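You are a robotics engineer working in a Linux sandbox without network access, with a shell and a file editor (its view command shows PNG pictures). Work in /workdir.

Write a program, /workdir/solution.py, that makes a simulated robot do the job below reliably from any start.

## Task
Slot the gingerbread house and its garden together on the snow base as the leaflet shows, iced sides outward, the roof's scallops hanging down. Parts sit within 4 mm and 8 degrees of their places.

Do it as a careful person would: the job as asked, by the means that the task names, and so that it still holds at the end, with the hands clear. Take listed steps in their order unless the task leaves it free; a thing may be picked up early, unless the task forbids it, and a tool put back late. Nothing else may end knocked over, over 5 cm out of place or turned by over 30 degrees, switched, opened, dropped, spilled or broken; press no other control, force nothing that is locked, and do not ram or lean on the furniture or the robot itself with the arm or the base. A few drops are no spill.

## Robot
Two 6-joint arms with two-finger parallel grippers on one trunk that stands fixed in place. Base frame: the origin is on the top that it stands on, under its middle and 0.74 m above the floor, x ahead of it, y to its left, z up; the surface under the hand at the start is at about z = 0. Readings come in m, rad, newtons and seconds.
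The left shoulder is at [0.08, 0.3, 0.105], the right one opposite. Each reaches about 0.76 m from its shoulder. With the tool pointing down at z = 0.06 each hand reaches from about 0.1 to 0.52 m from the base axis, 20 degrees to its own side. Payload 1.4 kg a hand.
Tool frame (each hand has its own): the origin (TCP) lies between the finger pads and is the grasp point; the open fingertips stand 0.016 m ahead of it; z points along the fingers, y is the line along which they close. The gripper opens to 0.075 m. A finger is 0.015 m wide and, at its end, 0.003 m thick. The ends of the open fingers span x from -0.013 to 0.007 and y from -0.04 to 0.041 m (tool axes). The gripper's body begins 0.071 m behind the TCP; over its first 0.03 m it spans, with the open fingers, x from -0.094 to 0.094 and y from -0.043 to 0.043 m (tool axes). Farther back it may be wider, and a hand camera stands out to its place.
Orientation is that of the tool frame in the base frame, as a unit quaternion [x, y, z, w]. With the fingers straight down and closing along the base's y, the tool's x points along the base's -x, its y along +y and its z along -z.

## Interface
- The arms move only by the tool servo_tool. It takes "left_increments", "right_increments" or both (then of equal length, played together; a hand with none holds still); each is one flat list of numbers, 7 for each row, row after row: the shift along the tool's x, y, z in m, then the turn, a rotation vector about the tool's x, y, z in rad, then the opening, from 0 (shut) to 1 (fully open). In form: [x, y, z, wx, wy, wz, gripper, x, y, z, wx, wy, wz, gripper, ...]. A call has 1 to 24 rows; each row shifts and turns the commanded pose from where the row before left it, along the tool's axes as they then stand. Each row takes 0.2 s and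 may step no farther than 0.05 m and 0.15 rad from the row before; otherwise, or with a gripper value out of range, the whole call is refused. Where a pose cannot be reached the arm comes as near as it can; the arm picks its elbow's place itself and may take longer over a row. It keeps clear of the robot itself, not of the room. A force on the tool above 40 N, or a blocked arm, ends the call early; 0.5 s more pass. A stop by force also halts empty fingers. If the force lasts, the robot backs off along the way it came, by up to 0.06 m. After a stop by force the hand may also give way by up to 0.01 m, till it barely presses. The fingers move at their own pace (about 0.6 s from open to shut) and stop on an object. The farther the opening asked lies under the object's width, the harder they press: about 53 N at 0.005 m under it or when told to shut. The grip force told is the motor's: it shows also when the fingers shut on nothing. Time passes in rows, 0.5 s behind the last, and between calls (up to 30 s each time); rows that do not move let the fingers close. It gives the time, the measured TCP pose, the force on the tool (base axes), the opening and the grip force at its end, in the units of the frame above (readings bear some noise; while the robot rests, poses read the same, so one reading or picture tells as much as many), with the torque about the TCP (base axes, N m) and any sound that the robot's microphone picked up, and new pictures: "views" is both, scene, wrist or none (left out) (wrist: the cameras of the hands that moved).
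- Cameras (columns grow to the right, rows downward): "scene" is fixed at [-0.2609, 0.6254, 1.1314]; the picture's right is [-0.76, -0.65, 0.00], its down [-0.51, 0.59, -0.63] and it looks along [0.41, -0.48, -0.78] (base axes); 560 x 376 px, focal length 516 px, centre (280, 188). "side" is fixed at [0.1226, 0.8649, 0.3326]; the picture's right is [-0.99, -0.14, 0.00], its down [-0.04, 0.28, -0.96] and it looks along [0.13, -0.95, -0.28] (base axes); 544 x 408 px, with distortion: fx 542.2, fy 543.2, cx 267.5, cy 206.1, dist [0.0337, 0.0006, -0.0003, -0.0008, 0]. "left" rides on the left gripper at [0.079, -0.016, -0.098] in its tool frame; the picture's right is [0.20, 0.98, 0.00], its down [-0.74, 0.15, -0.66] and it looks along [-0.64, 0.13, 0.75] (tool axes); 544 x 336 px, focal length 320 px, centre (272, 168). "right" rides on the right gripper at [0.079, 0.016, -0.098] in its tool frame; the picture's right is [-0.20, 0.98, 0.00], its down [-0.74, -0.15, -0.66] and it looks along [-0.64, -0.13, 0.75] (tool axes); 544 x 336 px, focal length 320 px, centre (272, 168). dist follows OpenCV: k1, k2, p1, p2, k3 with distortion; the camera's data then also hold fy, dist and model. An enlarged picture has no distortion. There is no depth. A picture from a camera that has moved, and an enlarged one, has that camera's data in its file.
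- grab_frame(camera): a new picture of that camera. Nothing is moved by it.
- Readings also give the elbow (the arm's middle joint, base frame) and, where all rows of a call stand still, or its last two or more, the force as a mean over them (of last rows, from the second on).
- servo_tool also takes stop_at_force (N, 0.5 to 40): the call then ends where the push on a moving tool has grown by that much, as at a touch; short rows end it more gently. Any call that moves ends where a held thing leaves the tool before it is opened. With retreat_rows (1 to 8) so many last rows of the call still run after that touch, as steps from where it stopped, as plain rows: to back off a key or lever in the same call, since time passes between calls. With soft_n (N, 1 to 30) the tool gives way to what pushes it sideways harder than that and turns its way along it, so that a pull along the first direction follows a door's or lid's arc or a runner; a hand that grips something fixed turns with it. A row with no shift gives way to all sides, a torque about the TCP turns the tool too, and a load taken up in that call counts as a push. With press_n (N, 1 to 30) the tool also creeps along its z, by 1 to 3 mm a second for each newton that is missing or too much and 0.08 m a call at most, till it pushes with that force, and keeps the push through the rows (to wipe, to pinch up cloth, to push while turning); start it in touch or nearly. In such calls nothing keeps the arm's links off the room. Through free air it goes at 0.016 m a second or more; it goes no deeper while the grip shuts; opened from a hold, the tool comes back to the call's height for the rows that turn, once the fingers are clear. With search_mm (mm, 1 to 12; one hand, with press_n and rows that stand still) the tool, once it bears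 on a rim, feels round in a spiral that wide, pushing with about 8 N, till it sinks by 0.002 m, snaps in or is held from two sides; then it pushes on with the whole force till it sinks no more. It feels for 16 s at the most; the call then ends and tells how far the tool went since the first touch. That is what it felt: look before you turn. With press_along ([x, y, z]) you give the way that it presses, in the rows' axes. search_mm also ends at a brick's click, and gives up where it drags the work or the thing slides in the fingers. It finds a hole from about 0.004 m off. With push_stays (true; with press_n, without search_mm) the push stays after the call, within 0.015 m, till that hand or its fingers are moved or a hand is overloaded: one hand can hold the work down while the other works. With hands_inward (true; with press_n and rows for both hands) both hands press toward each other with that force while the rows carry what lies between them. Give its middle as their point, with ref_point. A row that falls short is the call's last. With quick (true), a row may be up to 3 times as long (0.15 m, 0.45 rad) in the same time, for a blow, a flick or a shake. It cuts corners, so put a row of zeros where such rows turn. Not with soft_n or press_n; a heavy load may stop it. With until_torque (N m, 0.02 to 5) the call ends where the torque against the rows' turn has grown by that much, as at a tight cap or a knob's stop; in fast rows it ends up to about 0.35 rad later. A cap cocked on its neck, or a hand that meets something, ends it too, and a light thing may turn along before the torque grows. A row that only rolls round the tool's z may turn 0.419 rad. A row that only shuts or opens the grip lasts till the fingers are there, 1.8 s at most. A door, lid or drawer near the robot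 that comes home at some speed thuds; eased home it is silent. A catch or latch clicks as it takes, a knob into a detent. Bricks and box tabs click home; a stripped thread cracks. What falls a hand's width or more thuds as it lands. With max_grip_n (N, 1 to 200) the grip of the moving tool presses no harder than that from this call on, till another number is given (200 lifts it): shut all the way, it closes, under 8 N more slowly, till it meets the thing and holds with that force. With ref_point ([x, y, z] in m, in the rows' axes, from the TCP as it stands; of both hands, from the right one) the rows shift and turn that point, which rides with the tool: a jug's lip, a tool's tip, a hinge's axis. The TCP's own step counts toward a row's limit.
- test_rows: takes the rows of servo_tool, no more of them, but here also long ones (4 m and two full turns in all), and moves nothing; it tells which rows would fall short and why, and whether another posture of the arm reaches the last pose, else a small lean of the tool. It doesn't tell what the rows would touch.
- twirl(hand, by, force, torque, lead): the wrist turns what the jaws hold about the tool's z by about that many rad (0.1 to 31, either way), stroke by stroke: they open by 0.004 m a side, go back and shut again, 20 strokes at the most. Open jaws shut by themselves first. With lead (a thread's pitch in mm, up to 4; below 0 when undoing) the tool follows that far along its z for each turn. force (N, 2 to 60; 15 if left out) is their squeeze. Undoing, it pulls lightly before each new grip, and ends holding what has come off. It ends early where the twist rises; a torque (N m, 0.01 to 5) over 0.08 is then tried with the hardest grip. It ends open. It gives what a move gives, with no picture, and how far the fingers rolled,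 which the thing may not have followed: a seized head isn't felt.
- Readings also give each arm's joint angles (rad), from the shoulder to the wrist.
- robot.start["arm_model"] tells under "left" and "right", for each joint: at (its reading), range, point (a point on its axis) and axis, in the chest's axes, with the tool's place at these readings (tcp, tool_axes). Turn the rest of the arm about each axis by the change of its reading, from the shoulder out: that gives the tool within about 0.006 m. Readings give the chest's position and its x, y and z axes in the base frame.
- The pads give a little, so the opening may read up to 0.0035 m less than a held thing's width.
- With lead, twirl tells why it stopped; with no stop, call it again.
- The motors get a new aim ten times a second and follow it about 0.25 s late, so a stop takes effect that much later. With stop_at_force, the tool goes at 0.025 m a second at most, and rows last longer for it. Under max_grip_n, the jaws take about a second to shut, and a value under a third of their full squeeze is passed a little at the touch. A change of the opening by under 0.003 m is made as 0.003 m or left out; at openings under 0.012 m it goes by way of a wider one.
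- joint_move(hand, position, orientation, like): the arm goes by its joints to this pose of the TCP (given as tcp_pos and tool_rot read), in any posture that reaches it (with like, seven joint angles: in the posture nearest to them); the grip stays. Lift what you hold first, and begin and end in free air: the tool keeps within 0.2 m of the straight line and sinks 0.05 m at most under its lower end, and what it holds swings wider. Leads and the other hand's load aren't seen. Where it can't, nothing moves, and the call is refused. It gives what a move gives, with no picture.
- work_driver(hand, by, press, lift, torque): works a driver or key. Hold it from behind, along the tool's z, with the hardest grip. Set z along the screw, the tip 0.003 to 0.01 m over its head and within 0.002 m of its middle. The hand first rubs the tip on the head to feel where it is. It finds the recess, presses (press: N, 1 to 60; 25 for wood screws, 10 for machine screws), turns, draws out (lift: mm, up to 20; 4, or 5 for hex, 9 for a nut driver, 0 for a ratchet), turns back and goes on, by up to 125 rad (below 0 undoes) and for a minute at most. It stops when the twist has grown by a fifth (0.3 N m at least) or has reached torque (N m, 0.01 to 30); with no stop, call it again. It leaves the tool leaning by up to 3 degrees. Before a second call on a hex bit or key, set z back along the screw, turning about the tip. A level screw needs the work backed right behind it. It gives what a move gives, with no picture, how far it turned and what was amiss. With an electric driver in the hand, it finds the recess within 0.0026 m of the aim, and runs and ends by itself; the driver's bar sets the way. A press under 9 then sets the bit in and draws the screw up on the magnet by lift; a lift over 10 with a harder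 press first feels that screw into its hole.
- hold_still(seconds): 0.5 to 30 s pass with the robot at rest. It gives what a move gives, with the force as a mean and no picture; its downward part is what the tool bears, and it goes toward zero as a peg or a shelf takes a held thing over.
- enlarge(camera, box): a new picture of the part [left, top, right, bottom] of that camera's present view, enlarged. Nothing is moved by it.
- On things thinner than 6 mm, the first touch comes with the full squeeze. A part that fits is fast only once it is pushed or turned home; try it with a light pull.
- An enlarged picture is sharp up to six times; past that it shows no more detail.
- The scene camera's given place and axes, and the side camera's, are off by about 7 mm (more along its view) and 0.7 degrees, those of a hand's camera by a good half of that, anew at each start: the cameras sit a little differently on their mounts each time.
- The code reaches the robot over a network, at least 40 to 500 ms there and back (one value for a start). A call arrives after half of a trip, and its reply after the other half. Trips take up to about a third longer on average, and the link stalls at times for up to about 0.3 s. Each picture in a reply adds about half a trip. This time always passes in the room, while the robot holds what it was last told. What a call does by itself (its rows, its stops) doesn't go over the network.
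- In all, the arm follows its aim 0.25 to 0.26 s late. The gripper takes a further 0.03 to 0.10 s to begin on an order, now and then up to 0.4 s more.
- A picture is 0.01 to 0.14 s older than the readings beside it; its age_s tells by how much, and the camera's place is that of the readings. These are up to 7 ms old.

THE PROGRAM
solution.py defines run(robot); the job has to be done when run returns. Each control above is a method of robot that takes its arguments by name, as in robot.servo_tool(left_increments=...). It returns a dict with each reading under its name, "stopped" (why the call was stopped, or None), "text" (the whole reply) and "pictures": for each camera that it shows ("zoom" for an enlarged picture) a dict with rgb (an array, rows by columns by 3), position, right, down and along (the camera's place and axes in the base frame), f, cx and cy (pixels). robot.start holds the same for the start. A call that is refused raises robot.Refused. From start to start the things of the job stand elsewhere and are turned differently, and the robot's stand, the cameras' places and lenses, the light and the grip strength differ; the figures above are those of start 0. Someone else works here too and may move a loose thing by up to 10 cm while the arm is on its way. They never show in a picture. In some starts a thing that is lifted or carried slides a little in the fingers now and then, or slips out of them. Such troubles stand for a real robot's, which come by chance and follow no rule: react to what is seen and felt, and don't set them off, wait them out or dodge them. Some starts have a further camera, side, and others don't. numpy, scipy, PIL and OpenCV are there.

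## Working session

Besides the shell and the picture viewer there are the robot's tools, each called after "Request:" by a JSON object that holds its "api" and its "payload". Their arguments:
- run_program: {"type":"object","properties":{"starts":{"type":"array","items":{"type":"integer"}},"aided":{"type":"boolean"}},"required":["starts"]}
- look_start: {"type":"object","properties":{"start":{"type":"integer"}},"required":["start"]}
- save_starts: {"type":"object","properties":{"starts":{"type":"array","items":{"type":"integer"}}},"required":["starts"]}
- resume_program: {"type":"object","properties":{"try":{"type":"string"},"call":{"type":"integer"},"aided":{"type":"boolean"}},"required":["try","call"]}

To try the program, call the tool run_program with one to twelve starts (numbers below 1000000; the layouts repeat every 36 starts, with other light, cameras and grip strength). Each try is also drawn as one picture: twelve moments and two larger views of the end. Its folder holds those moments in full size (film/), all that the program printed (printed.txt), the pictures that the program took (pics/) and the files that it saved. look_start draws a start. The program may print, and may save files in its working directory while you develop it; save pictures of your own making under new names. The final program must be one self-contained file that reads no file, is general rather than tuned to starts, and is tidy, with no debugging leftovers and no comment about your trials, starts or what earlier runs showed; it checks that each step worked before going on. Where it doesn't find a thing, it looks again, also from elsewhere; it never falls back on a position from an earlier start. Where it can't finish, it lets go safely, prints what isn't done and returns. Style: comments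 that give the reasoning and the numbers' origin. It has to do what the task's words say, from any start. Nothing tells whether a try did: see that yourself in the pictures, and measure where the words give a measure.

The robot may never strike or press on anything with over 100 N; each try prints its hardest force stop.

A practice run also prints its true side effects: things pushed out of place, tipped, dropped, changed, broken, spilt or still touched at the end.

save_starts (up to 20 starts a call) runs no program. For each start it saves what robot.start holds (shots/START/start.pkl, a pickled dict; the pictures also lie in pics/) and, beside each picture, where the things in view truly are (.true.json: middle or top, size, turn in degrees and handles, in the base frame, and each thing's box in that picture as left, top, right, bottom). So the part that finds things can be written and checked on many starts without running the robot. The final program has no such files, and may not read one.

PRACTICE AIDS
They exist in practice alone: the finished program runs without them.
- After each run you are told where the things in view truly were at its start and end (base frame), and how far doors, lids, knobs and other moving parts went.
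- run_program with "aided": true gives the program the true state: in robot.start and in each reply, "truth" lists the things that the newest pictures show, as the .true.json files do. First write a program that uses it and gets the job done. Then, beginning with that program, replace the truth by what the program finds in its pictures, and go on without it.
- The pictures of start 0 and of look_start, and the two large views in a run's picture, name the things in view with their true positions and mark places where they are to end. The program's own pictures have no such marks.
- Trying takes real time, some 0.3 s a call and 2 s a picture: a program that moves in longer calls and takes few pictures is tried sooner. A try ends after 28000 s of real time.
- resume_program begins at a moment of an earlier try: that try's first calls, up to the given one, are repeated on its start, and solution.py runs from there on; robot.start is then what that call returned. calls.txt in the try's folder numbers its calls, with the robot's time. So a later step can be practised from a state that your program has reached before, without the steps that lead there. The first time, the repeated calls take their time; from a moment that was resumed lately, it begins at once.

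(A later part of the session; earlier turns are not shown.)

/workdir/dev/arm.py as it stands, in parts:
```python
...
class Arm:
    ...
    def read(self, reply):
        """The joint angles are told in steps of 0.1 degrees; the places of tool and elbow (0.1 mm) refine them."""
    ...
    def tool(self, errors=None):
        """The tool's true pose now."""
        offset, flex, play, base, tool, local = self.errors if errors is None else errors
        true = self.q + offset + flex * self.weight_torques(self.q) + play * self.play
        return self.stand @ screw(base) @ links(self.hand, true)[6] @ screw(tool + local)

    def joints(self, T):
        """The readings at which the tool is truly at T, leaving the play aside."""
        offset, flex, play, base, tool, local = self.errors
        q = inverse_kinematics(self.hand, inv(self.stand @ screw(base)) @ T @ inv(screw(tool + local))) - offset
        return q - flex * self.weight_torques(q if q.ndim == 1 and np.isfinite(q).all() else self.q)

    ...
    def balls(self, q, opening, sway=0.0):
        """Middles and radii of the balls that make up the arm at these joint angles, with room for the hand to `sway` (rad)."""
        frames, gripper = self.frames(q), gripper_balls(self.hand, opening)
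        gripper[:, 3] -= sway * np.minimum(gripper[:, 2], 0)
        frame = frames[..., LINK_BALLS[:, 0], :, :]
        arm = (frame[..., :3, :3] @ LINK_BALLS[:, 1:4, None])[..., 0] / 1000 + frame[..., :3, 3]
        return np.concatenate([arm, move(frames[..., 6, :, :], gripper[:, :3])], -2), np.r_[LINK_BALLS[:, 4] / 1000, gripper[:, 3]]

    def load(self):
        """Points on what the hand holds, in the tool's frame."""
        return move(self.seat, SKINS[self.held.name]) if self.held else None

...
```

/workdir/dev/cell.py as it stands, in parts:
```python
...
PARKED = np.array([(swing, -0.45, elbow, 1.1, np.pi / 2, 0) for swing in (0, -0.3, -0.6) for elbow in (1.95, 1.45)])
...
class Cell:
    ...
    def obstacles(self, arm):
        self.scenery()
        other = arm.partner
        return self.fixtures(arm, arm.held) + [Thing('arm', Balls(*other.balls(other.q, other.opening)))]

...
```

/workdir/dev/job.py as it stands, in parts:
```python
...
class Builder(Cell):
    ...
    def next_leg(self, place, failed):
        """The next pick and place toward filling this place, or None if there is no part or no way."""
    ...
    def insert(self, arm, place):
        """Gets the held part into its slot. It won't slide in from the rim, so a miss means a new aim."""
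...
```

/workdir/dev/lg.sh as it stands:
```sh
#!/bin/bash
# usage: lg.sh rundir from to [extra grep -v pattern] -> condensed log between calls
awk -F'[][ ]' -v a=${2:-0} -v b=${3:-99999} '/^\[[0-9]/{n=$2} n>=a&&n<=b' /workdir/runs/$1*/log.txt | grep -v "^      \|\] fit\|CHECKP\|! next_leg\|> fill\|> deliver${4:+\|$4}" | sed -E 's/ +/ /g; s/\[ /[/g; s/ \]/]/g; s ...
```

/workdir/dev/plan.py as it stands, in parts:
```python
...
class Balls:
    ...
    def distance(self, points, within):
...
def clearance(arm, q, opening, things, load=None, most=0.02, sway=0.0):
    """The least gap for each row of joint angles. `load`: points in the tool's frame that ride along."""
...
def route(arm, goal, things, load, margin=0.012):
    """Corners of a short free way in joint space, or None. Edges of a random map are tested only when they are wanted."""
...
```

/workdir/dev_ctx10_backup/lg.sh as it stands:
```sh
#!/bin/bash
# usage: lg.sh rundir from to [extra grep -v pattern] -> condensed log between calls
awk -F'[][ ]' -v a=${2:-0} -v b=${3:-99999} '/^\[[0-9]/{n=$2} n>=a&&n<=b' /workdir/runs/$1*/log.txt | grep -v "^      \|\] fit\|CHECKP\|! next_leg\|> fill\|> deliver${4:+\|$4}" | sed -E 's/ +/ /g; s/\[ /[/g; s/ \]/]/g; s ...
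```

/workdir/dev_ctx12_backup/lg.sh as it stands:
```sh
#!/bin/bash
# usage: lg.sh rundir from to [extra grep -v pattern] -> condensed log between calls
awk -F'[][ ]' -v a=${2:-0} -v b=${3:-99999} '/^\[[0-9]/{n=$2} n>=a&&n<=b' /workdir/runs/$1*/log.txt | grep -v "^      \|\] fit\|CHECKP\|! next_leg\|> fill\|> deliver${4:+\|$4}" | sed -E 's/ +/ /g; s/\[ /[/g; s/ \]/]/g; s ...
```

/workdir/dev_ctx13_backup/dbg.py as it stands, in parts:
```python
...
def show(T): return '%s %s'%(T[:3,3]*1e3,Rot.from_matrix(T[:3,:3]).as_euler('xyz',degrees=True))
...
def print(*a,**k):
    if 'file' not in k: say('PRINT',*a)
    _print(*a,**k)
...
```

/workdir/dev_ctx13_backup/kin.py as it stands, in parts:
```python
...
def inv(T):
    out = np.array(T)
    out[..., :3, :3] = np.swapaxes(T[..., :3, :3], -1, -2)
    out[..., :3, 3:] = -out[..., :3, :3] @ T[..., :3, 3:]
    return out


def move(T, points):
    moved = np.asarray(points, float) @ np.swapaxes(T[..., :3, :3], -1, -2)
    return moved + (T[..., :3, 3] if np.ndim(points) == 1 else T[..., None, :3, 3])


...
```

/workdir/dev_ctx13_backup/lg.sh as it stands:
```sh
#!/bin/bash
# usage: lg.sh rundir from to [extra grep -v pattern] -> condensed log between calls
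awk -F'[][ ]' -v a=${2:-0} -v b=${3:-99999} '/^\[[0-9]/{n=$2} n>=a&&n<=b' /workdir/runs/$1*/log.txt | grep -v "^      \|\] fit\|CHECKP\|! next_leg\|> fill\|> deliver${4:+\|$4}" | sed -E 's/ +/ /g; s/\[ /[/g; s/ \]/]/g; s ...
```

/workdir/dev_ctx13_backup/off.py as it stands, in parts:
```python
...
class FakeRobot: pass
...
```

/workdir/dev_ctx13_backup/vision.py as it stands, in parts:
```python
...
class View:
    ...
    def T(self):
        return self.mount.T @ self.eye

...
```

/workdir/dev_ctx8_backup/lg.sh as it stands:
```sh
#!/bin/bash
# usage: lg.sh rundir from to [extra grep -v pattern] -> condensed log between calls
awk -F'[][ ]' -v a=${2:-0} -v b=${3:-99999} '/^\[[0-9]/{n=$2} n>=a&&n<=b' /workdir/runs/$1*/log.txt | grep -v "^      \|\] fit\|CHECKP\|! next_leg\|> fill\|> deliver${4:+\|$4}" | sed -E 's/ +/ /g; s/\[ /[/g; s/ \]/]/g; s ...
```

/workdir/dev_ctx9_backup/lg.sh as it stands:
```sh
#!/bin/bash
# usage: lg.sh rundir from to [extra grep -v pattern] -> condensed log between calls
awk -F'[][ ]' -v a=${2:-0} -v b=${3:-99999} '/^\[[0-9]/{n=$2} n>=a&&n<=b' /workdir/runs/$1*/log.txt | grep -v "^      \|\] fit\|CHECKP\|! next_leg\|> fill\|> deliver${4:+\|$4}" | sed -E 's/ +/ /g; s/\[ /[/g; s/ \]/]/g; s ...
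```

```bash
cd /workdir/dev; awk -F'[][ ]' '/^\[[0-9]/{n=$2} n>=915&&n<=927' ../runs/061_start3/log.txt | cut -c1-260 | head -40; ./lg.sh 061_start3 1140 1200 | head -40; cat > /tmp/cl.py <<'E'
import pickle,sys,numpy as np
L=pickle.load(open(f'/workdir/runs/{sys.argv[1]}/calls.pkl','rb'));a,b=int(sys.argv[2]),int(sys.argv[3]);h=sys.argv[4]
for n,name,k,r in L:
    if a<=n<=b:
        rows=k.get(h+'_increments')
        g=np.reshape(rows,(-1,7))[:,6]*75 if rows else ''
        print(n,name,[x for x in k if 'incr' in x or x=='camera'] , len(g) if rows else '', np.round(g[[0,-1]],2) if rows else '', r.get('t'),r.get(h+'_tcp_pos'),r.get(h+'_opening'),r.get(h+'_finger_force'),r.get(h+'_wrist_force'),r.get('stopped'))
E
python3 /tmp/cl.py 061_start18 718 745 right | cut -c1-220; python3 /tmp/cl.py 061_start15 814 823 right | cut -c1-220
```

```text
[915 2092]   > dip (1) r tips [-0.4 -0.8  6.7 -0.4 -0.8  6.7] rot [-0.6  0.6 -0.1] F4.7 f[-0.9 -0.9  0.5] 
[918 2094] fit 149 0.7s x1 share 0.56 | right f320 0.64 d[ 0.6  0.5 -0.4  7.1 -1.3  7.1] | left f1134 0.73 d[-0.   0.1 -0.1 -0.1 -0.1  0.3] | left f320 0.79 d[-0.   0.1 -0.1 -0.1 -0.1  0.3]
      stick 0.56 at [302.3  -2.   23.7] [ 0.1  0.7 -0.4] sd [ 0.9  0.4  0.9  9.  15.9  4.3] seat d[ 0.5 -0.1  0.7  0.6 -7.3  0.1]
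[918 2094]   > look (3) r tips [-0.1 -0.8  6.2 -0.1 -0.8  6.2] rot [-0.4  0.9 -0.1] F4.7 f[-0.9 -0.9  0.5] 0.56
[919 2097] SLIDEMISS 4.2 right stick [1.8 4.9 3.4]
[922 2100] fit 150 1.2s x2 share 0.53 | right f320 0.66 d[ 1.1  1.3  0.5  3.5 -2.4  8.3] | left f1140 0.75 d[-0.   0.1 -0.   0.  -0.1  0.2] | left f320 0.80 d[-0.   0.1 -0.   0.  -0.1  0.2]
      stick 0.53 at [302.7  -3.3  21.8] [ 0.1 -0.2 -0.5] sd [ 1.   0.4  0.9  9.1 16.   4.4] seat d[ 0.1 -0.   0.  -0.5  1.8 -0.2]
[922 2100]   > look (3) r tips [ 0.3 -0.9  5.1  0.3 -0.9  5.1] rot [-0.2 -0.2 -0. ] F4.5 f[1.8 4.9 3.4] 0.53
[922 2100]   > insert (24) r tips [ 0.3 -0.9  5.1  0.3 -0.9  5.1] rot [-0.2 -0.2 -0. ] F4.5 f[1.8 4.9 3.4] True
[922 2100]   > deliver (36) r tips [ 0.3 -0.9  5.1  0.3 -0.9  5.1] rot [-0.2 -0.2 -0. ] F4.5 f[1.8 4.9 3.4] right stick
[927 2111] fit 151 1.7s x2W share 0.46 | right f320 0.62 d[ 0.3  0.9  0.9 -1.  -2.   1.2] | left f1140 0.64 d[-0.1  0.1 -0.  -0.1 -0.1  0. ] | left f320 0.78 d[-0.1  0.1 -0.  -0.1 -0.1  0. ]
      stick 0.46 at [298.5  -4.6  10.8] [-13.   15.   -1.1] sd [  1.    0.4   0.3   7.9  22.2 118. ]
[927 2139]   ! confirm NoWay ['no free way'] 
[927 2139]   ! inspect NoWay ['no free way'] 
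[927 2139] PRINT right stick: no free way
[927 2139]   > fill (57) right stick [298.5  -4.6  10.8] [-13.   15.   -1.1] 
[927 2139] ===== tree
[927 2139] CHECKPOINT 12 call 927
[927 2139]   > next_leg (0) tree EMPTY left [ 320. -155.   12.] [0. 0. 0.] -> tree [288.  97.  17.] [0. 0. 0.] grasp [ 0.   1.8 66.8] [180.  15.  90.] w7
1151 polish 187 wall 0.37 x2 [394.7 70.1 17.3] [0.1 1.4 -90.1]
1151 > likeness (0) wall [394.7 70.1 17.3] [0.1 1.4 -90.1] 0.08
1151 polish 188 wall 0.18 x2 [394. -20.4 17.3] [-0.1 -1.8 89.9]
1151 > likeness (0) wall [394. -20.4 17.3] [-0.1 -1.8 89.9] 0.04
1151 polish 189 window 0.47 x2 [445.6 24. 27.4] [0.2 -0.2 -179.9]
1151 polish 190 door 0.63 x1 [341.8 25.5 27.] [0.1 -0. 0.1]
1151 polish 191 roof 0.81 x1 [393.2 89.2 83.6] [0.3 44.1 -90.]
1151 polish 192 roof 0.70 x1 [393.6 -39.7 81.8] [0.2 44.9 90.3]
1151 polish 193 ridge 0.54 x2 [395. 24. 133.] [0.1 -0.1 -0.3]
1151 polish 194 gumdrop 0.64 x1 [426.3 23.5 141.] [-0.6 -1.1 0.1]
1151 polish 195 gumdrop 0.56 x1 [364.4 23.6 140.7] [-0.1 -0.1 -0.]
1151 polish 196 chimney 0.58 x1 [394.1 24.2 141.4] [-1.5 -0.7 0.8]
1151 polish 197 stick 0.61 x1 [301.4 50.5 16.7] [0.7 0.2 0.]
1151 polish 198 stick 0.23 x2 [298.5 -4.6 10.8] [-13. 15. -1.1]
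1158 polish 201 stick 0.13 x2 [298.5 -4.6 10.8] [-13. 15. -1.1]
1158 > likeness (0) stick [298.5 -4.6 10.8] [-13. 15. -1.1] -0.07
1158 ! confirm Lost ['stick'] 
1158 PRINT right stick: the stick is not where it should be
1158 polish 202 tree 0.62 x1 [287.2 97.2 17.3] [-0.1 0.1 -0.6]
1158 polish 203 man 0.52 x2 [287.9 -48. 18.] [0.5 -0.7 0.1]
1158 polish 204 fence 0.65 x1 [238.2 85.5 17.3] [0.8 -1.2 0.]
1158 polish 205 fence 0.69 x1 [236.7 -35.5 17.2] [0.4 1.3 -0.1]
1158 > review (28) 
1158 > straighten (0) ridge [395. 24. 133.] [0.1 -0.1 -0.3] False
1158 ===== right stick
1165 > spot (0) stick 0.46 [273.8 -102.9 13.9] [177.3 90. 0.]
1171 > spot (0) stick 0.63 [282.3 -104.1 13.9] [-177.7 90. 0.]
1171 polish 210 stick 0.00 x2 [282.3 -104.1 13.9] [-177.7 90. 0.]
1171 > spot (0) stick 0.61 [289.4 -99. 13.9] [174.9 90. 0.]
1177 > spot (0) stick 0.68 [281.6 -96.8 13.9] [171.3 90. 0.]
1177 polish 213 stick 0.14 x2 [281.6 -96.8 13.9] [171.3 90. 0.]
1177 > spot (0) stick 0.59 [198. -96.4 13.9] [8.5 90. 0.]
1183 > spot (0) stick 0.56 [206.9 -111.1 13.9] [-9.2 90. 0.]
1183 polish 216 stick 0.04 x2 [206.9 -111.1 13.9] [-9.2 90. 0.]
1183 > spot (0) stick 0.44 [263.7 -76.1 31.8] [24.2 -90. 0.]
1190 > spot (0) stick 0.63 [208.4 -115.1 13.9] [-17.7 90. 0.]
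1190 polish 219 stick 0.05 x2 [208.4 -115.1 13.9] [-17.7 90. 0.]
1190 > spot (0) stick 0.58 [213.7 -144.3 13.9] [-77.4 90. 0.]
1196 > spot (0) stick 0.59 [215. -157.5 13.9] [-81.9 90. 0.]
1196 polish 222 stick 0.46 x2 [218.9 -158.8 10.6] [-9.9 89.7 79.2]
718 servo_tool ['right_increments'] 10 [24. 24.] 1126.2 [0.3781, -0.3494, 0.0623] 0.0238 0.0 [-1.1, 0.1, 2.1] None
719 grab_frame ['camera']   None None None None None None
720 servo_tool ['right_increments'] 1 [24. 24.] 1127.4 [0.3805, -0.352, 0.0632] 0.0238 0.0 [-0.3, 1.5, -0.4] None
721 servo_tool ['right_increments'] 2 [10.1 10.3] 1128.6 [0.3806, -0.3525, 0.0635] 0.0095 0.2 [-1.6, 0.0, -1.3] None
722 servo_tool ['right_increments'] 3 [24. 24.] 1129.8 [0.3805, -0.3523, 0.0634] 0.0236 0.1 [0.0, -0.1, 0.6] None
723 servo_tool ['right_increments'] 2 [ 9.7 10.3] 1131.2 [0.3805, -0.3524, 0.0634] 0.0095 1.4 [-0.1, -0.7, -0.1] None
724 servo_tool ['right_increments'] 3 [24. 24.] 1132.5 [0.3804, -0.3525, 0.0634] 0.0236 0.2 [0.1, -0.1, 0.2] None
725 servo_tool ['right_increments'] 2 [7.7  8.55] 1134.3 [0.3804, -0.3525, 0.0634] 0.0086 32.1 [-0.4, -0.9, -0.1] None
726 servo_tool ['right_increments'] 8 [8.55 8.55] 1136.5 [0.3803, -0.3518, 0.091] 0.0086 32.2 [-0.1, -0.2, -1.9] None
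727 servo_tool ['right_increments'] 24 [8.55 8.55] 1140.8 [0.3822, -0.3423, 0.0884] 0.0088 50.2 [-2.0, 0.5, -0.2] stopped in row 5 (right hand): the held thing left the tool; the commanded pose is now the measured one
728 joint_move []   1141.6 [0.3821, -0.3427, 0.0887] 0.0088 49.9 [0.2, -0.3, 0.5] None
729 servo_tool ['right_increments'] 24 [8.55 8.55] 1150.0 [0.3283, -0.1984, 0.1194] 0.0086 50.4 [0.8, 0.0, -3.2] None
730 servo_tool ['right_increments'] 24 [8.55 8.55] 1155.4 [0.2812, -0.1112, 0.2118] 0.0086 49.6 [1.0, 0.1, -3.4] None
731 servo_tool ['right_increments'] 24 [8.55 8.55] 1160.8 [0.2841, 0.0455, 0.1057] 0.0086 49.9 [-0.7, -5.0, -1.4] None
732 servo_tool ['right_increments'] 6 [8.55 8.55] 1162.6 [0.2902, 0.0642, 0.0907] 0.0086 50.2 [-0.3, -5.1, -1.0] None
733 joint_move []   1163.4 [0.2904, 0.0639, 0.091] 0.0086 49.9 [0.4, 0.0, 0.2] None
734 servo_tool ['left_increments']   1169.8 [0.2904, 0.0639, 0.091] 0.0086 49.6 [0.5, 0.0, -0.4] None
735 servo_tool ['left_increments']   1172.5 [0.2904, 0.0639, 0.091] 0.0086 49.7 [0.0, -0.3, -0.7] None
736 joint_move []   1173.3 [0.2904, 0.0639, 0.0909] 0.0086 49.6 [-0.1, -0.8, 0.1] None
737 grab_frame ['camera']   None None None None None None
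738 enlarge ['camera']   None None None None None None
739 grab_frame ['camera']   None None None None None None
740 servo_tool ['left_increments']   1180.0 [0.2904, 0.064, 0.0909] 0.0086 50.1 [0.1, 0.0, 0.1] None
741 joint_move []   1180.8 [0.2904, 0.0639, 0.0909] 0.0086 49.7 [-0.1, 0.0, 0.2] None
742 grab_frame ['camera']   None None None None None None
743 enlarge ['camera']   None None None None None None
744 grab_frame ['camera']   None None None None None None
745 servo_tool ['right_increments'] 2 [8.55 8.55] 1183.0 [0.2961, 0.0597, 0.0856] 0.0086 50.1 [1.0, 4.9, 1.2] None
814 grab_frame ['camera']   None None None None None None
815 servo_tool ['right_increments'] 1 [24. 24.] 1344.2 [0.3806, -0.3406, 0.0593] 0.0238 0.0 [-4.3, -0.2, -0.9] None
816 servo_tool ['right_increments'] 2 [10.1 10.3] 1345.5 [0.3798, -0.3409, 0.0604] 0.0096 0.5 [-5.3, -0.2, -1.2] None
817 servo_tool ['right_increments'] 3 [24. 24.] 1346.8 [0.38, -0.3404, 0.061] 0.0236 0.1 [1.0, 0.5, 0.5] None
818 servo_tool ['right_increments'] 2 [ 9.7 10.3] 1348.1 [0.38, -0.3404, 0.0611] 0.0096 1.6 [0.0, 0.3, -0.6] None
819 servo_tool ['right_increments'] 3 [24. 24.] 1349.4 [0.3799, -0.3406, 0.061] 0.0236 0.0 [-0.7, 0.0, -0.7] None
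820 servo_tool ['right_increments'] 2 [7.7  8.55] 1351.3 [0.38, -0.3403, 0.0611] 0.0089 34.3 [0.6, 0.0, -0.8] None
821 servo_tool ['right_increments'] 8 [8.55 8.55] 1354.1 [0.3784, -0.3416, 0.0923] 0.0094 0.2 [-0.4, 0.7, -1.6] None
822 servo_tool ['right_increments'] 24 [8.55 8.55] 1361.2 [0.284, 0.0261, 0.2546] 0.0094 0.0 [0.4, -1.0, -3.6] None
823 servo_tool ['right_increments'] 22 [8.55 8.55] 1366.2 [0.2831, 0.0677, 0.0948] 0.0094 0.1 [-1.0, -6.1, -2.5] None
```

```bash
cd /workdir/dev; for s in 13 14 17; do grep -n "=====\|PRINT" ../runs/061_start$s/log.txt | grep -B1 -A1 PRINT | cut -c1-100; echo; done
```

```text
558:[694 1681] ===== chimney
568:[705 1719] PRINT chimney: the hand is held up
576:[714 1744] PRINT chimney: the hand is held up
584:[721 1766] PRINT chimney: the hand is held up
651:[807 1940] ===== left stick
--
831:[1088 2544] ===== right fence
889:[1158 2691] PRINT The house and its garden stand.

461:[596 1328] ===== back gumdrop
468:[605 1365] PRINT back gumdrop: the gumdrop is not where it should be
515:[663 1522] ===== front gumdrop
--
813:[1085 2416] ===== right fence
817:[1085 2432] PRINT right fence: no free way
820:[1087 2451] PRINT right fence: out of reach
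823:[1089 2454] PRINT right fence: out of reach
826:[1089 2457] PRINT right fence: no free way
829:[1091 2468] PRINT right fence: out of reach
854:[1113 2513] ===== right fence
918:[1196 2670] PRINT The house and its garden stand.

424:[523 1186] ===== back gumdrop
431:[530 1221] PRINT back gumdrop: the gumdrop is not where it should be
477:[600 1387] ===== front gumdrop
--
765:[1029 2290] ===== right fence
867:[1153 2580] PRINT The house and its garden stand.
```

```bash
cd /workdir/dev; cat vision.py | sed -n 215,399p
```

```text
class Tie:
    """What is known beforehand: `thing` lies at T in the frame of `base` (None: the kit's), give or take
    `spread` (m and rad, along and about the axes of the frame `about`, given in the thing's own)."""

    def __init__(self, thing, base, T, spread, about=np.eye(4)):
        self.thing, self.base, self.T, self.about = thing, base, T, about
        self.covariance = np.diag(np.square(spread)) if np.ndim(spread) == 1 else spread
        self.weight = np.linalg.inv(np.linalg.cholesky(self.covariance))

    def loosened(self, upset):
        """This tie with four times the spread, for a thing that has been moved by `upset`."""
        return Tie(self.thing, self.base, self.T @ upset, 16 * self.covariance, self.about)

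    def linearise(self, free):
        expected = (self.T if self.base is None else self.base.T @ self.T) @ self.about
        frame = self.thing.T @ self.about
        J = np.zeros((6, 6 * len(free)))
        for k, thing in enumerate(free):
            if thing is self.thing or thing is self.base:
                J[:, 6 * k:6 * k + 6] = adjoint(inv(frame) @ thing.T) * (1 if thing is self.thing else -1)
        return self.weight @ twist(inv(expected) @ frame), self.weight @ J


class Fit:
    """Moves the things and cameras that have ties till the model's edges lie on the pictures' edges.
    `scenes` pairs each view with the things that it may show."""

    def __init__(self, scenes, ties):
        self.scenes, self.ties, self.free = scenes, ties, [tie.thing for tie in ties]
        self.random = np.random.default_rng(0)
        self.probes, self.covariance = [], None

    def prior(self):
        terms = [tie.linearise(self.free) for tie in self.ties]
        return np.concatenate([t[0] for t in terms]), np.vstack([t[1] for t in terms])

    def step(self, change):
        for k, thing in enumerate(self.free):
            thing.T = thing.T @ screw(change[6 * k:6 * k + 6])

    def probe(self, reaches):
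        self.probes = [Probes(view, things, max(reach, 5), max(1.0, reach / 12), self.free)
                       for (view, things), reach in zip(self.scenes, reaches)]

    def search(self, rounds=5, tries=600):
        """Draws poses from the prior and narrows in on those whose edges score best, to get past false minima."""
        r, P = self.prior()
        covariance = np.linalg.inv(P.T @ P)
        lines = [(p, *p.linearise(self.free)) for p in self.probes if len(p.px)]
        mean = np.zeros(len(covariance))
        best = mean
        for k in range(rounds):
            draws = mean + self.random.standard_normal((tries, len(mean))) @ np.linalg.cholesky(covariance).T
            draws[0] = best
            total = -1.5 * ((r + draws @ P.T) ** 2).sum(1)
            for p, at, J in lines:
                width = max(1, 2 * (rounds - k) - 1)
                table = cv2.blur(cv2.dilate(p.score ** 4, np.ones((1, width))), (width, 1))
                index = np.clip(np.rint((at + draws @ J.T) / (p.STEP * p.scale)).astype(int) + p.count, 0, 2 * p.count)
                total += table[np.arange(len(at)), index].sum(1)
            elite = draws[np.argsort(-total)[:tries // 15]]
            best, mean = elite[0], elite.mean(0)
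            covariance = 0.15 * covariance + np.cov(elite.T)
        self.step(best)

    def descend(self, spreads):
        for spread in spreads:
            r, P = self.prior()
            H, g = P.T @ P, P.T @ r
            for p in self.probes:
                if len(p.px):
                    at, J = p.linearise(self.free)
                    found, score = p.peaks(at, spread * p.scale)
                    # Neighbouring points share their errors, so each counts as good to a whole pixel only.
                    w = score ** 4 / (1 + ((found - at) / (spread * p.scale)) ** 2) ** 2 / p.scale ** 2
                    H += J.T @ (J * w[:, None])
                    g += J.T @ (w * (at - found))
            self.covariance = np.linalg.inv(H)
            self.step(-self.covariance @ g)

    def run(self):
        """Goes from coarse to fine, beginning with as many pixels as the ties leave the edges free to be off."""
        self.probe(np.zeros(len(self.scenes)))
        P = self.prior()[1]
        covariance = np.linalg.inv(P.T @ P)
        slopes = [p.linearise(self.free)[1] for p in self.probes]
        reaches = np.array([np.percentile(np.sqrt(np.sum(J @ covariance * J, 1)), 90) if len(J) else 0 for J in slopes])
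        reaches = np.minimum(2.5 * reaches, 60)
        while reaches.max() > 6:
            self.probe(reaches)
            self.search()
            self.descend((2.5, 2, 1.5, 1.2))
            reaches /= 2.5
            if reaches.max() <= 6:
                self.probe(reaches)
        self.descend((2, 1.5, 1, 0.8, 0.7, 0.7))
        return self

    def support(self, thing=None, view=None):
        """What share of the points in sight on the thing (None: on all that is not free) lies on an edge in the
        pictures. Five more points count as misses, since a handful proves nothing."""
        good = [np.zeros(5)]
        for p in self.probes:
            if len(p.px) and view in (None, p.view):
                at = p.linearise([])[0]
                found, score = p.peaks(at, 1.0)
                mine = np.array([t is thing if thing else t not in self.free for t in p.things])[p.owner]
                good.append(((score > 0.65) & (np.abs(found - at) < 1.2))[mine])
        return np.concatenate(good).mean()

    def spread(self, thing):
        """The covariance of a free thing's pose."""
        k = 6 * self.free.index(thing)
        return self.covariance[k:k + 6, k:k + 6]


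def fit_part(scenes, focus, ties=(), upsets=()):
    """A fit in which one part matters, whose tie is `focus`. If few of its edges are found, it is sought again farther
    afield, and then as if it had been turned by each of the `upsets`. That finds chance likenesses too, so it has to do
    clearly better."""
    things = [tie.thing for tie in (focus, *ties)]
    before, bar = [thing.T for thing in things], -1
    for k, upset in enumerate(focus.about @ np.array([np.eye(4), np.eye(4), *upsets]) @ inv(focus.about)):
        for thing, T in zip(things, [before[0] @ upset, *before[1:]]):
            thing.T = T
        fit = Fit(scenes, [focus.loosened(upset) if k else focus, *ties]).run()
        share = fit.support(focus.thing)
        if share > bar:
            best_fit, best_share, poses = fit, share, [thing.T for thing in things]
            bar = share if k else max(SEEN, share + 0.15)
        if best_share > (0.4 if k == 1 else 0.55):
            break
    for thing, T in zip(things, poses):
        thing.T = T
    return best_fit, best_share


class Glance:
    """A picture beside what the model expects in it, to tell by colour what else is there. It works on every other pixel.
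    The first of the things is the room. What lies beyond it, or has no known colour, is left out."""

    def __init__(self, view, things):
        self.view, caster = view, Caster(view, things)
        pixels = np.stack(np.meshgrid(*(np.arange(0.0, n - 1, 2) for n in view.size)), -1)
        faces, depth = caster.cast(pixels)
        hidden = cv2.dilate((caster.unknown[faces] | (faces < 0)).astype(np.uint8), np.ones((5, 5))) > 0
        self.depth = np.where(hidden, 0, depth)
        seen, self.expected = Probes.emphasise(view.sample(pixels, 0.7)), Probes.emphasise(caster.colours[faces])
        # The kit, or the table where little of the kit shows, gives the light's brightness and cast.
        kit = ~hidden & (caster.owners[faces] > 0)
        known = kit if kit.mean() > 0.08 else ~hidden
        self.seen = seen - (np.median((seen - self.expected)[known], axis=0) if known.any() else 0)
        # The model may be a pixel or two off.
        self.misfit = np.min([self.distance(self.seen, np.roll(self.expected, (i, j), (0, 1))) for i in (-1, 1) for j in (-1, 1)], 0)

    @staticmethod
    def distance(seen, colour):
        """A squared distance of colours. Shade and gloss change a colour's brightness and purity much, its hue little."""
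        hue, brighter = colour[..., 1:] @ (1, 1j) + 1e-6, (seen - colour)[..., 0]
        off = (seen - colour)[..., 1:] @ (1, 1j) * np.abs(hue) / hue
        return (brighter / np.where(brighter > 0, 0.45, 0.7)) ** 2 + (off.real / (0.13 + 0.12 * np.abs(hue))) ** 2 + (off.imag / 0.06) ** 2

    def votes(self, spots, poses):
        """For each pose of a shape's spots: the sum of votes (1: it looks like the shape, -1: like what else would be
        there) and their weight, which is about 1 for a shape in full view against another colour."""
        points, normals, materials = spots
        world = move(poses, points)
        px, z = self.view.project(world)
        column, row = np.moveaxis(np.rint(np.clip(px, -2, self.view.size) / 2).astype(int), -1, 0)
        inside = (row >= 0) & (row < len(self.depth)) & (column >= 0) & (column < self.depth.shape[1]) & (z > 0.03)
        pixel = row * inside, column * inside
        sight = self.view.T[:3, 3] - world
        facing = (normals @ np.swapaxes(poses[..., :3, :3], -1, -2) * sight).sum(-1) / np.linalg.norm(sight, axis=-1)
        matt, glossy = (Probes.emphasise(np.log(0.8 * np.exp(LOG_COLOUR[materials]) + white)) for white in (0, 40))
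        weight = 4 * np.maximum(facing, 0) * (inside & (z < self.depth[pixel] + 0.004))
        weight *= np.minimum(self.distance(self.expected[pixel], matt) / 3, 1)
        own = np.minimum(self.distance(self.seen[pixel], matt), self.distance(self.seen[pixel], glossy))
        return (weight * np.tanh((np.minimum(self.misfit[pixel], 9) - own) / 3)).mean(-1), weight.mean(-1)


def vote(glances, spots, poses):
    """The mean vote of several pictures. A vote of 0 counts with them, so that a glimpse doesn't decide."""
    votes, weight = np.sum([glance.votes(spots, poses) for glance in glances], 0)
    return votes / (weight + 1)
```

```bash
cd /workdir/dev; ./lg.sh 061_start13 694 735 | head -50; echo; ./lg.sh 061_start14 596 620 | head -24; echo;  ./lg.sh 061_start17 523 545 | head -20; echo; ./lg.sh 061_start14 1085 1135 "polish\|likeness" | head -40
```

```text
694 > inspect (3) right tcp [346. 31.3 182.3] [-176.3 -30.9 -16.5] open 31.4 F0.0 
694 ===== chimney
694 WARN Gimbal lock detected. Setting third angle to zero since it is not possible to uniquely determine all angles. 2041
694 > next_leg (0) chimney right [196.9 -214.9 10.3] [78.3 89.8 -95.4] -> rest [310. -358. 19.] [-90. 90. 0.] grasp [-11.6 0. 16.9] [0. -75. 180.] w20
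702 settle (0) [-0.8 0.7 -1.6 1.8 2.4 1.2] (0.002, 3)
702 > approach (8) right tcp [186.8 -216.7 48.3] [-179.9 -15. -173.9] open 34.2 F0.1 
703 SLIDEMISS 8.9 right None [2.2 0.5 12.4]
703 ! take Stopped ['the hand is held up'] 
705 PRINT chimney: the hand is held up
705 > next_leg (0) chimney right [197.1 -215.1 10.3] [55.6 89.7 -118.3] -> rest [310. -358. 19.] [-90. 90. 0.] grasp [-11.6 0. 16.9] [0. -75. 180.] w2
711 settle (2) [-0.8 0.4 -0. -0.5 -3.6 -0.2] (0.002, 3)
711 > approach (6) right tcp [187.1 -216.4 49.8] [-179.7 -15.5 -173.8] open 34.2 F0.0 
712 SLIDEMISS 9.6 right None [0.5 0.7 10.1]
712 ! take Stopped ['the hand is held up'] 
714 PRINT chimney: the hand is held up
714 > next_leg (0) chimney right [197.1 -215.1 10.2] [44.4 89.6 -129.3] -> rest [245. -322. 19.] [90. 90. 0.] grasp [-11.6 0. 16.9] [0. -75. 180.] w20
718 settle (0) [-0.1 0.6 -1.9 -4.4 -1.7 8.2] (0.002, 3)
718 > approach (4) right tcp [187.4 -216.5 47.8] [-179.6 -15.5 -173.9] open 34.2 F0.0 
719 SLIDEMISS 9.9 right None [-0.2 -0.7 11.]
719 ! take Stopped ['the hand is held up'] 
721 PRINT chimney: the hand is held up
721 > next_leg (0) chimney right [197.1 -215.1 10.2] [36.3 89.5 -137.9] -> rest [245. -322. 19.] [90. 90. 0.] grasp [-12. 0. 14.] [180. -90. 0.] w20
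726 settle (1) [-1.1 0.9 -0.1 -3. -5.6 1.6] (0.002, 3)
726 > approach (5) right tcp [182.5 -217. 46.2] [-179.7 -0.7 -173.5] open 34.2 F0.0 
730 settle (2) [-0.9 0.5 -0.3 -0.2 -0.6 -2.7] (0.0012,)
732 > pinch (2) right tcp [183. -216.4 22.] [-179.9 -0.5 -173.5] open 19.8 F3.1 3.10
732 > take (6) right tcp [183. -216.4 22.] [-179.9 -0.5 -173.5] open 19.8 F3.1 
733 > lift (1) right tcp [182.8 -212.2 35.] [-179.6 -0.7 -173.4] open 19.8 F3.7 

596 > inspect (3) left tcp [374.8 24.9 172.4] [179.4 29.4 179.9] open 49.6 F0.0 
596 ===== back gumdrop
596 > next_leg (0) back gumdrop right [281.9 -368.7 9.2] [-0.1 -0.1 1.3] -> back gumdrop [426. 25. 141.3] [0. 0. 0.] grasp [4.6 -4.6 23.3] [180. -30. 
605 > likeness (0) gumdrop [281.9 -368.7 9.2] [-0.1 -0.1 1.3] -0.43
605 ! approach Lost ['gumdrop'] 
605 PRINT back gumdrop: the gumdrop is not where it should be
611 > spot (0) gumdrop 0.63 [332.5 -324.8 9.] [0. 0. -98.1]
617 > spot (0) gumdrop 0.76 [332.6 -324.6 9.] [0. 0. -74.9]
617 polish 98 gumdrop 0.82 x1 [333.1 -324.2 9.1] [-0. -0.1 -74.9]
617 > find (12) gumdrop [333.1 -324.2 9.1] [-0. -0.1 -74.9] True
617 > next_leg (12) back gumdrop right [333.1 -324.2 9.1] [-0. -0.1 -74.9] -> back gumdrop [426. 25. 141.3] [0. 0. 0.] grasp [-3.2 5.6 23.3] [180. -30

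523 > inspect (3) left tcp [373.3 26.2 172.2] [179. 29.5 179.3] open 49.6 F0.1 
523 ===== back gumdrop
523 > next_leg (0) back gumdrop left [361.3 -136. 8.4] [-0. 0. 18.8] -> rest [420. 390. 9.] [0. 0. 45.] grasp [-2.9 1.7 24.6] [180. 15. 150.] w17
530 > likeness (0) gumdrop [361.3 -136. 8.4] [-0. 0. 18.8] -0.42
530 ! approach Lost ['gumdrop'] 
530 PRINT back gumdrop: the gumdrop is not where it should be
540 > spot (0) gumdrop 0.60 [361.5 -204.5 9.] [0. 0. -34.3]

1085 > inspect (3) right tcp [237.6 83.7 78.] [-179.1 2.1 -89.8] open 20.7 F0.0 
1085 ===== right fence
1085 > next_leg (0) right fence right [240. -155. 12.] [0. 0. 0.] -> right fence [238. -35. 17.] [0. 0. 0.] grasp [-0. -0. 31.] [-180. 0. -90.] w7
1085 ! approach NoWay ['no free way'] 
1085 PRINT right fence: no free way
1085 > next_leg (0) right fence right [240. -155. 12.] [0. 0. 0.] -> right fence [238. -35. 17.] [0. 0. 0.] grasp [-0. -0. 31.] [-180. 0. -90.] w7
1087 ! approach Stopped ['out of reach'] 
1087 PRINT right fence: out of reach
1087 > next_leg (0) right fence left [240. -155. 12.] [0. 0. 0.] -> right fence [238. -35. 17.] [0. 0. 0.] grasp [0. 1.8 30.8] [180. 15. 90.] w7
1089 ! approach Stopped ['out of reach'] 
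1089 PRINT right fence: out of reach
1089 > next_leg (0) right fence right [240. -155. 12.] [0. 0. 0.] -> right fence [238. -35. 17.] [0. 0. 0.] grasp [-0. -4.9 28.9] [180. 45. -90.] w7
1089 ! approach NoWay ['no free way'] 
1089 PRINT right fence: no free way
1089 > next_leg (0) right fence right [240. -155. 12.] [0. 0. 0.] -> right fence [238. -35. 17.] [0. 0. 0.] grasp [-0. -0. 31.] [-180. 0. -90.] w7
1091 ! approach Stopped ['out of reach'] 
1091 PRINT right fence: out of reach
1113 > review (22) 
1113 > straighten (0) ridge [394. 24.6 133.4] [0.3 -0.1 -0.] False
1113 ===== right fence
1113 > next_leg (0) right fence right [240. -155. 12.] [0. 0. 0.] -> right fence [238. -35. 17.] [0. 0. 0.] grasp [-0. -0. 31.] [-180. 0. -90.] w7
1117 settle (0) [-0.3 0.9 -0.5 7.7 -1.4 1.] (0.002, 3)
1117 > approach (4) right tcp [240.8 -155.4 73.5] [-180. -0.1 -90.1] open 21.5 F0.1 
1121 settle (2) [0.2 -0.4 -0.7 0.7 -2.4 2.6] (0.0012,)
1122 > pinch (1) right tcp [240.1 -153.3 43.1] [-179.5 0.3 -90.1] open 7.0 F0.0 0.00
1124 > pinch (1) right tcp [240. -153.3 42.8] [-179.5 0.3 -90.2] open 7.0 F4.8 4.80
1124 > take (7) right tcp [240. -153.3 42.8] [-179.5 0.3 -90.2] open 7.0 F4.8 
1125 > lift (1) right tcp [239.1 -154.3 64.8] [-179.6 -0. -90.2] open 7.0 F4.7 
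1134 > look (3) r tips [0.4 -3.4 23.7 0.2 -3.4 23.] rot [-0.7 0.2 0.2] F4.4 f[0.8 0. 0.1] 0.76
1134 > bring (9) r tips [0.4 -3.4 23.7 0.2 -3.4 23.] rot [-0.7 0.2 0.2] F4.4 f[0.8 0. 0.1] 
```

```bash
cd /workdir/dev; cat off.py; python3 /tmp/cl.py 061_start13 700 704 right | cut -c1-200; python3 - <<'E'
import pickle,numpy as np
L=pickle.load(open('/workdir/runs/061_start13/calls.pkl','rb'))
for n,name,k,r in L:
    if n in (702,703,704): print(n,r['text'][:600].replace('\n',' | '));print(np.reshape(k['right_increments'],(-1,7))[:,:6].sum(0))
L=pickle.load(open('/workdir/runs/061_start14/calls.pkl','rb'))
for n,name,k,r in L:
    if 1084<=n<=1092: print(n,name,list(k)[:1],r['text'][:330].replace('\n',' | '))
E
```

```text
# offline helper: a fake robot from a saved start
from dbg import *
class FakeRobot: pass
def fake(s):
    r=FakeRobot();r.start=pickle.load(open(f'/workdir/shots/{s}/start.pkl','rb'))
    c=Builder(r);c.locate(r.start['pictures']);return c
import dbg
from v import sheet
def refit(d,n):
    c,views,a,k=load(f'/workdir/runs/{d}/f{n:03d}.pkl',FakeRobot())
    return c,views,a,k
def wire(view,things,box,scale,only=None):
    """crop with thin model edges"""
    x0,y0,x1,y1=box
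    im=cv2.resize(np.ascontiguousarray(view.rgb[y0:y1,x0:x1,::-1]),None,fx=scale,fy=scale,interpolation=cv2.INTER_CUBIC)
    pts,al,ow=Probes.edge_points(view,things,.35,[])
    px,z=view.project(pts);ok=(px>(x0,y0)).all(1)&(px<(x1,y1)).all(1)&(z>.02);px=px[ok];z=z[ok]
    dep=Caster(view,things).cast(px[:,None]+np.array([[.03,.02],[-.03,-.02],[.02,-.03],[-.02,.03]]))[1].max(1)
    for q in px[dep>z-.0012]: cv2.circle(im,tuple(np.rint(((q-(x0,y0)+.5)*scale-.5)*16).astype(int)),10,(0,255,0),-1,cv2.LINE_AA,4)
    return im
700 servo_tool ['right_increments'] 18 [34. 34.] 1261.3 [0.1867, -0.2198, 0.0514] 0.0342 0.1 [-0.2, 0.9, 0.4] None
701 joint_move []   1262.2 [0.1867, -0.2198, 0.0514] 0.0342 0.1 [-0.4, 0.0, -0.4] None
702 grab_frame ['camera']   None None None None None None
703 servo_tool ['right_increments'] 7 [34. 34.] 1264.9 [0.1765, -0.2196, 0.0336] 0.0342 0.0 [2.2, 0.5, 12.4] None
704 servo_tool ['right_increments'] 3 [34. 34.] 1266.2 [0.174, -0.2205, 0.0345] 0.0342 0.1 [0.8, -0.1, 1.6] None
702 takenTraceback (most recent call last):
  File "<stdin>", line 4, in <module>
KeyError: 'right_increments'
```

```bash
cd /workdir/dev; python3 - <<'E'
import pickle,numpy as np
L=pickle.load(open('/workdir/runs/061_start13/calls.pkl','rb'))
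for n,name,k,r in L:
    if n in (703,704): print(n,r['text'][:500].replace('\n',' | '),r['right_joint angles'],r['right_wrist_torque']);print(np.reshape(k['right_increments'],(-1,7))[:,:6].sum(0))
L=pickle.load(open('/workdir/runs/061_start14/calls.pkl','rb'))
for n,name,k,r in L:
    if 1085<n<=1089: print(n,name,list(k)[:1],r['text'][:330].replace('\n',' | '))
E
cat > /tmp/h1.py <<'E'
import sys;sys.path.insert(0,'/workdir/dev')
from off import *
n,(b,)=load('/workdir/runs/061_start14/c_15.pkl',FakeRobot())
L,R=b.arms['left'],b.arms['right']
for a in (L,R):
    print(a.hand,show(a.tool()),a.q,a.opening)
    for th in b.obstacles(a):
        g=clearance(a,a.q[None],a.opening,[th],most=0.05)[0]
        if g<0.03: print('   ',th.name,round(g*1e3,1))
for a in (L,R):
    gap = clearance(a, PARKED, 0.075, b.obstacles(a), most=0.05);print(gap*1e3)
    for k in range(3):
        t=time.time();w=route(a,PARKED[gap.round(3).argmax()],b.obstacles(a),None,0.02);print(a.hand,None if w is None else len(w),time.time()-t)
n,(b,)=load('/workdir/runs/061_start13/c_09.pkl',FakeRobot())
R=b.arms['right'];ch=[p for p in b.parts if p.name=='chimney'][0]
leg=b.next_leg(b.places[9],[]);T=ch.T@leg.grasp;print(show(T))
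q=R.joints(T)
for th in b.obstacles(R):
    g=clearance(R,q[None],0.034,[th],most=0.05)[0]
    print('   ',th.name,round(g*1e3,1),end='')
E
python3 /tmp/h1.py 2>&1 | tail -30
```

```text
703 t: 1264.9 | left_tcp_pos: [0.3242, 0.3002, 0.3665] | left_tool_rot: [0.0, 0.867, -0.001, 0.498] | left_wrist_force: [-0.6, 0.0, 0.5] | left_wrist_torque: [0.02, 0.01, -0.04] | left_opening: 0.0746 | left_finger_force: 0.1 | left_joint angles: [-0.003, -0.45, 0.0, 1.449, 1.101, 1.564, 0.0] | left_elbow: [-0.0349, 0.3001, 0.3431] | right_tcp_pos: [0.1765, -0.2196, 0.0336] | right_tool_rot: [-0.023, 0.987, -0.024, -0.158] | right_wrist_force: [2.2, 0.5, 12.4] | right_wrist_torque: [-0.3, -0.76, 0.09] | right_opening: 0.0342 [0.408, 0.038, 0.0, 2.272, 1.143, 1.497, 0.351] [-0.3, -0.76, 0.09]
[ 0.0015  0.0035  0.0331 -0.0003  0.0211  0.0023]
704 t: 1266.2 | left_tcp_pos: [0.3242, 0.3001, 0.3665] | left_tool_rot: [0.0, 0.867, -0.001, 0.498] | left_wrist_force: [-0.3, 0.8, 1.0] | left_mean force: [0.27, 0.65, 0.55] | left_wrist_torque: [-0.03, 0.03, -0.03] | left_opening: 0.0746 | left_finger_force: 0.1 | left_joint angles: [-0.003, -0.45, 0.0, 1.449, 1.101, 1.564, 0.0] | left_elbow: [-0.0349, 0.3001, 0.3431] | right_tcp_pos: [0.174, -0.2205, 0.0345] | right_tool_rot: [-0.022, 0.986, -0.026, -0.162] | right_wrist_force: [0.8, -0.1, 1.6] | right_mean force: [0.93,  [0.408, 0.037, 0.0, 2.274, 1.152, 1.497, 0.354] [-0.08, -0.27, 0.03]
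[ 0.0027 -0.0024 -0.013   0.0128 -0.0008  0.006 ]
1086 servo_tool ['left_increments'] t: 1841.4 | left_tcp_pos: [0.1195, 0.1045, 0.3084] | left_tool_rot: [0.185, 0.804, -0.444, 0.35] | left_wrist_force: [-1.3, -0.9, -1.3] | left_wrist_torque: [0.04, 0.04, 0.06] | left_opening: 0.0751 | left_finger_force: 0.1 | left_joint angles: [1.169, -0.958, 0.0, 2.03, 0.867, 1.609, 0.693] | left_elbow: [-0.017, 0.4811, 0.2571] | left hand out 
1087 joint_move ['hand'] t: 1842.2 | left_tcp_pos: [0.119, 0.1047, 0.3082] | left_tool_rot: [0.192, 0.802, -0.443, 0.353] | left_wrist_force: [1.4, -0.1, 0.0] | left_wrist_torque: [-0.01, -0.03, -0.06] | left_opening: 0.0751 | left_finger_force: 0.1 | left_joint angles: [1.175, -0.96, 0.0, 2.03, 0.867, 1.609, 0.677] | left_elbow: [-0.0161, 0.4809, 0.256] | right_tcp_pos:
1088 servo_tool ['right_increments'] t: 1844.3 | left_tcp_pos: [0.1187, 0.1047, 0.3081] | left_tool_rot: [0.191, 0.802, -0.443, 0.353] | left_wrist_force: [1.9, 0.9, 0.8] | left_wrist_torque: [0.0, -0.06, -0.04] | left_opening: 0.0751 | left_finger_force: 0.1 | left_joint angles: [1.175, -0.96, 0.0, 2.03, 0.867, 1.609, 0.681] | left_elbow: [-0.0161, 0.4809, 0.256] | right_tcp_pos: [
1089 joint_move ['hand'] t: 1845.2 | left_tcp_pos: [0.1186, 0.1047, 0.3081] | left_tool_rot: [0.191, 0.802, -0.443, 0.353] | left_wrist_force: [2.2, 0.5, 1.1] | left_wrist_torque: [0.04, 0.0, -0.07] | left_opening: 0.0751 | left_finger_force: 0.0 | left_joint angles: [1.175, -0.96, 0.0, 2.03, 0.867, 1.609, 0.681] | left_elbow: [-0.0161, 0.4809, 0.256] | right_tcp_pos: [0
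left [286.8 298.2 198. ] [179.8  34.4 179.6] [ 0.  -0.5  2.   1.1  1.6  0. ] 0.0751
right [360.8 -54.8 182.4] [-164.4   14.   -34. ] [ 0.7  0.2  1.3  1.3  1.3 -1.8] 0.0751
[50. 50. 50. 50. 50. 50.]
left 2 0.015491008758544922
left 2 0.016431808471679688
left 2 0.017530441284179688
[39.1 50.  39.1 50.   4.5  8. ]
right 2 0.019890546798706055
right 2 0.019085407257080078
right 2 0.019147872924804688
[ 180.1 -216.7   21.9] [-179.8  -15.  -173.8]
    base 11.9    board 11.9    wall 11.9    wall 11.9    roof 11.9    roof 11.9    door 11.9    window 11.9    tree 11.9    man 11.9    fence 0.0    fence 1.7    ridge 11.9    stick 11.9    stick 11.9    gumdrop 11.9    gumdrop 11.9    chimney 6.2    stand 11.9    room 5.7    arm 11.9    arm 11.9
```

```bash
cd /workdir/dev; cat > /tmp/h2.py <<'E'
import sys;sys.path.insert(0,'/workdir/dev')
from off import *
L=pickle.load(open('/workdir/runs/061_start14/calls.pkl','rb'))
for n,name,k,r in L:
    if n in (1086,1088,1090): print(n,name,list(k)[:1],len(list(k.values())[0])//7,[l for l in r['text'].splitlines() if 'reach' in l],r['right_tcp_pos'],r['right_joint angles'])
n,(b,)=load('/workdir/runs/061_start14/c_15.pkl',FakeRobot())
D={n:r for n,name,k,r in L}
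for n in (1082,1087,1089):
  r=D[n]
  for a in b.arms.values(): a.read(r)
  for a in b.arms.values():
    print(n,a.hand,show(a.tool()),np.round(a.q,2).tolist(),a.opening,end=' ')
    for th in b.obstacles(a):
        g=clearance(a,a.q[None],a.opening,[th],most=0.05)[0]
        if g<0.03: print('   ',th.name,round(g*1e3,1),end='')
    print()
n,(b,)=load('/workdir/runs/061_start13/c_09.pkl',FakeRobot())
L=pickle.load(open('/workdir/runs/061_start13/calls.pkl','rb'));D={n:r for n,name,k,r in L}
for n in (703,712,719,730):
    a=b.arms['right'];a.read(D[n]);print(n,show(a.tool()),end='')
    P,R=a.balls(a.q,a.opening)
    for th in b.obstacles(a):
        if th.name=='fence':
            d=th.shape.distance(move(inv(th.T),P),np.full(len(P),0.1))-R;k=d.argmin();print('  fence %.1f at'%(d[k]*1e3),move(inv(a.tool()),P[k])*1e3,end='')
    print()
E
python3 /tmp/h2.py 2>&1 | tail -30 | cut -c1-420
```

```text
1086 servo_tool ['left_increments'] 24 ['left hand out of reach, approached as far as the arm can: row 19 (row 19: the arm would meet the other arm; short by 0.004 m and 0.017 rad)'] [0.2279, 0.1021, 0.0922] [1.225, 0.716, 0.0, 0.974, 1.318, 1.609, -0.367]
1088 servo_tool ['right_increments'] 24 ['right hand out of reach, approached as far as the arm can: row 5 (row 5: the arm would meet the other arm; short by 0.011 m and 0.035 rad)'] [0.2281, 0.1001, 0.1318] [1.225, 0.623, 0.0, 0.967, 1.328, 1.613, -0.37]
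1090 servo_tool ['left_increments'] 24 ['left hand out of reach, approached as far as the arm can: row 7 (row 7: the arm would meet the other arm; short by 0.009 m and 0.07 rad)'] [0.2283, 0.0998, 0.1313] [1.225, 0.623, 0.0, 0.969, 1.326, 1.611, -0.37]
1082 left [111.1 114.5 143.6] [-135.2   24.7 -163.3] [1.27, -1.07, 2.53, 0.91, 1.87, 1.26] 0.0751     arm 26.5
1082 right [237.4  83.7  78.1] [-179.     2.   -89.8] [1.22, 0.72, 0.98, 1.32, 1.61, -0.37] 0.0207     fence 11.3    arm 26.5
1087 left [105.  100.4 324. ] [-116.6   49.  -175.7] [1.17, -0.96, 2.03, 0.87, 1.61, 0.68] 0.0751     arm 24.9
1087 right [236.8  85.7  82.1] [-178.7    2.6  -89.5] [1.23, 0.72, 0.97, 1.32, 1.61, -0.37] 0.0207     fence 14.3    arm 24.9
1089 left [104.9 100.5 323.9] [-116.5   48.9 -175.6] [1.17, -0.96, 2.03, 0.87, 1.61, 0.68] 0.0751     arm 28.4
1089 right [236.   84.2 119.9] [-176.8    7.2  -89.1] [1.22, 0.62, 0.97, 1.33, 1.61, -0.37] 0.0207     arm 28.4
703 [ 176.4 -215.7   29.7] [-178.9  -16.2 -174.6]  fence 4.3 at [-56.   28.1 -40. ]  fence 6.4 at [-55.9 -20.  -39.9]
712 [ 175.8 -216.2   30.1] [-178.9  -16.2 -174.5]  fence 4.8 at [-56.   28.1 -40. ]  fence 6.4 at [-55.9 -20.  -39.9]
719 [ 174.7 -216.4   30. ] [-178.7  -16.7 -174.8]  fence 4.4 at [-56.1  28.1 -40. ]  fence 5.8 at [-55.9 -20.  -39.9]
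730 [ 182.6 -216.    21.9] [-179.7   -0.5 -173.7]  fence 13.3 at [-55.6  28.7 -39.9]  fence 8.3 at [-43.9 -25.3 -28.9]
```

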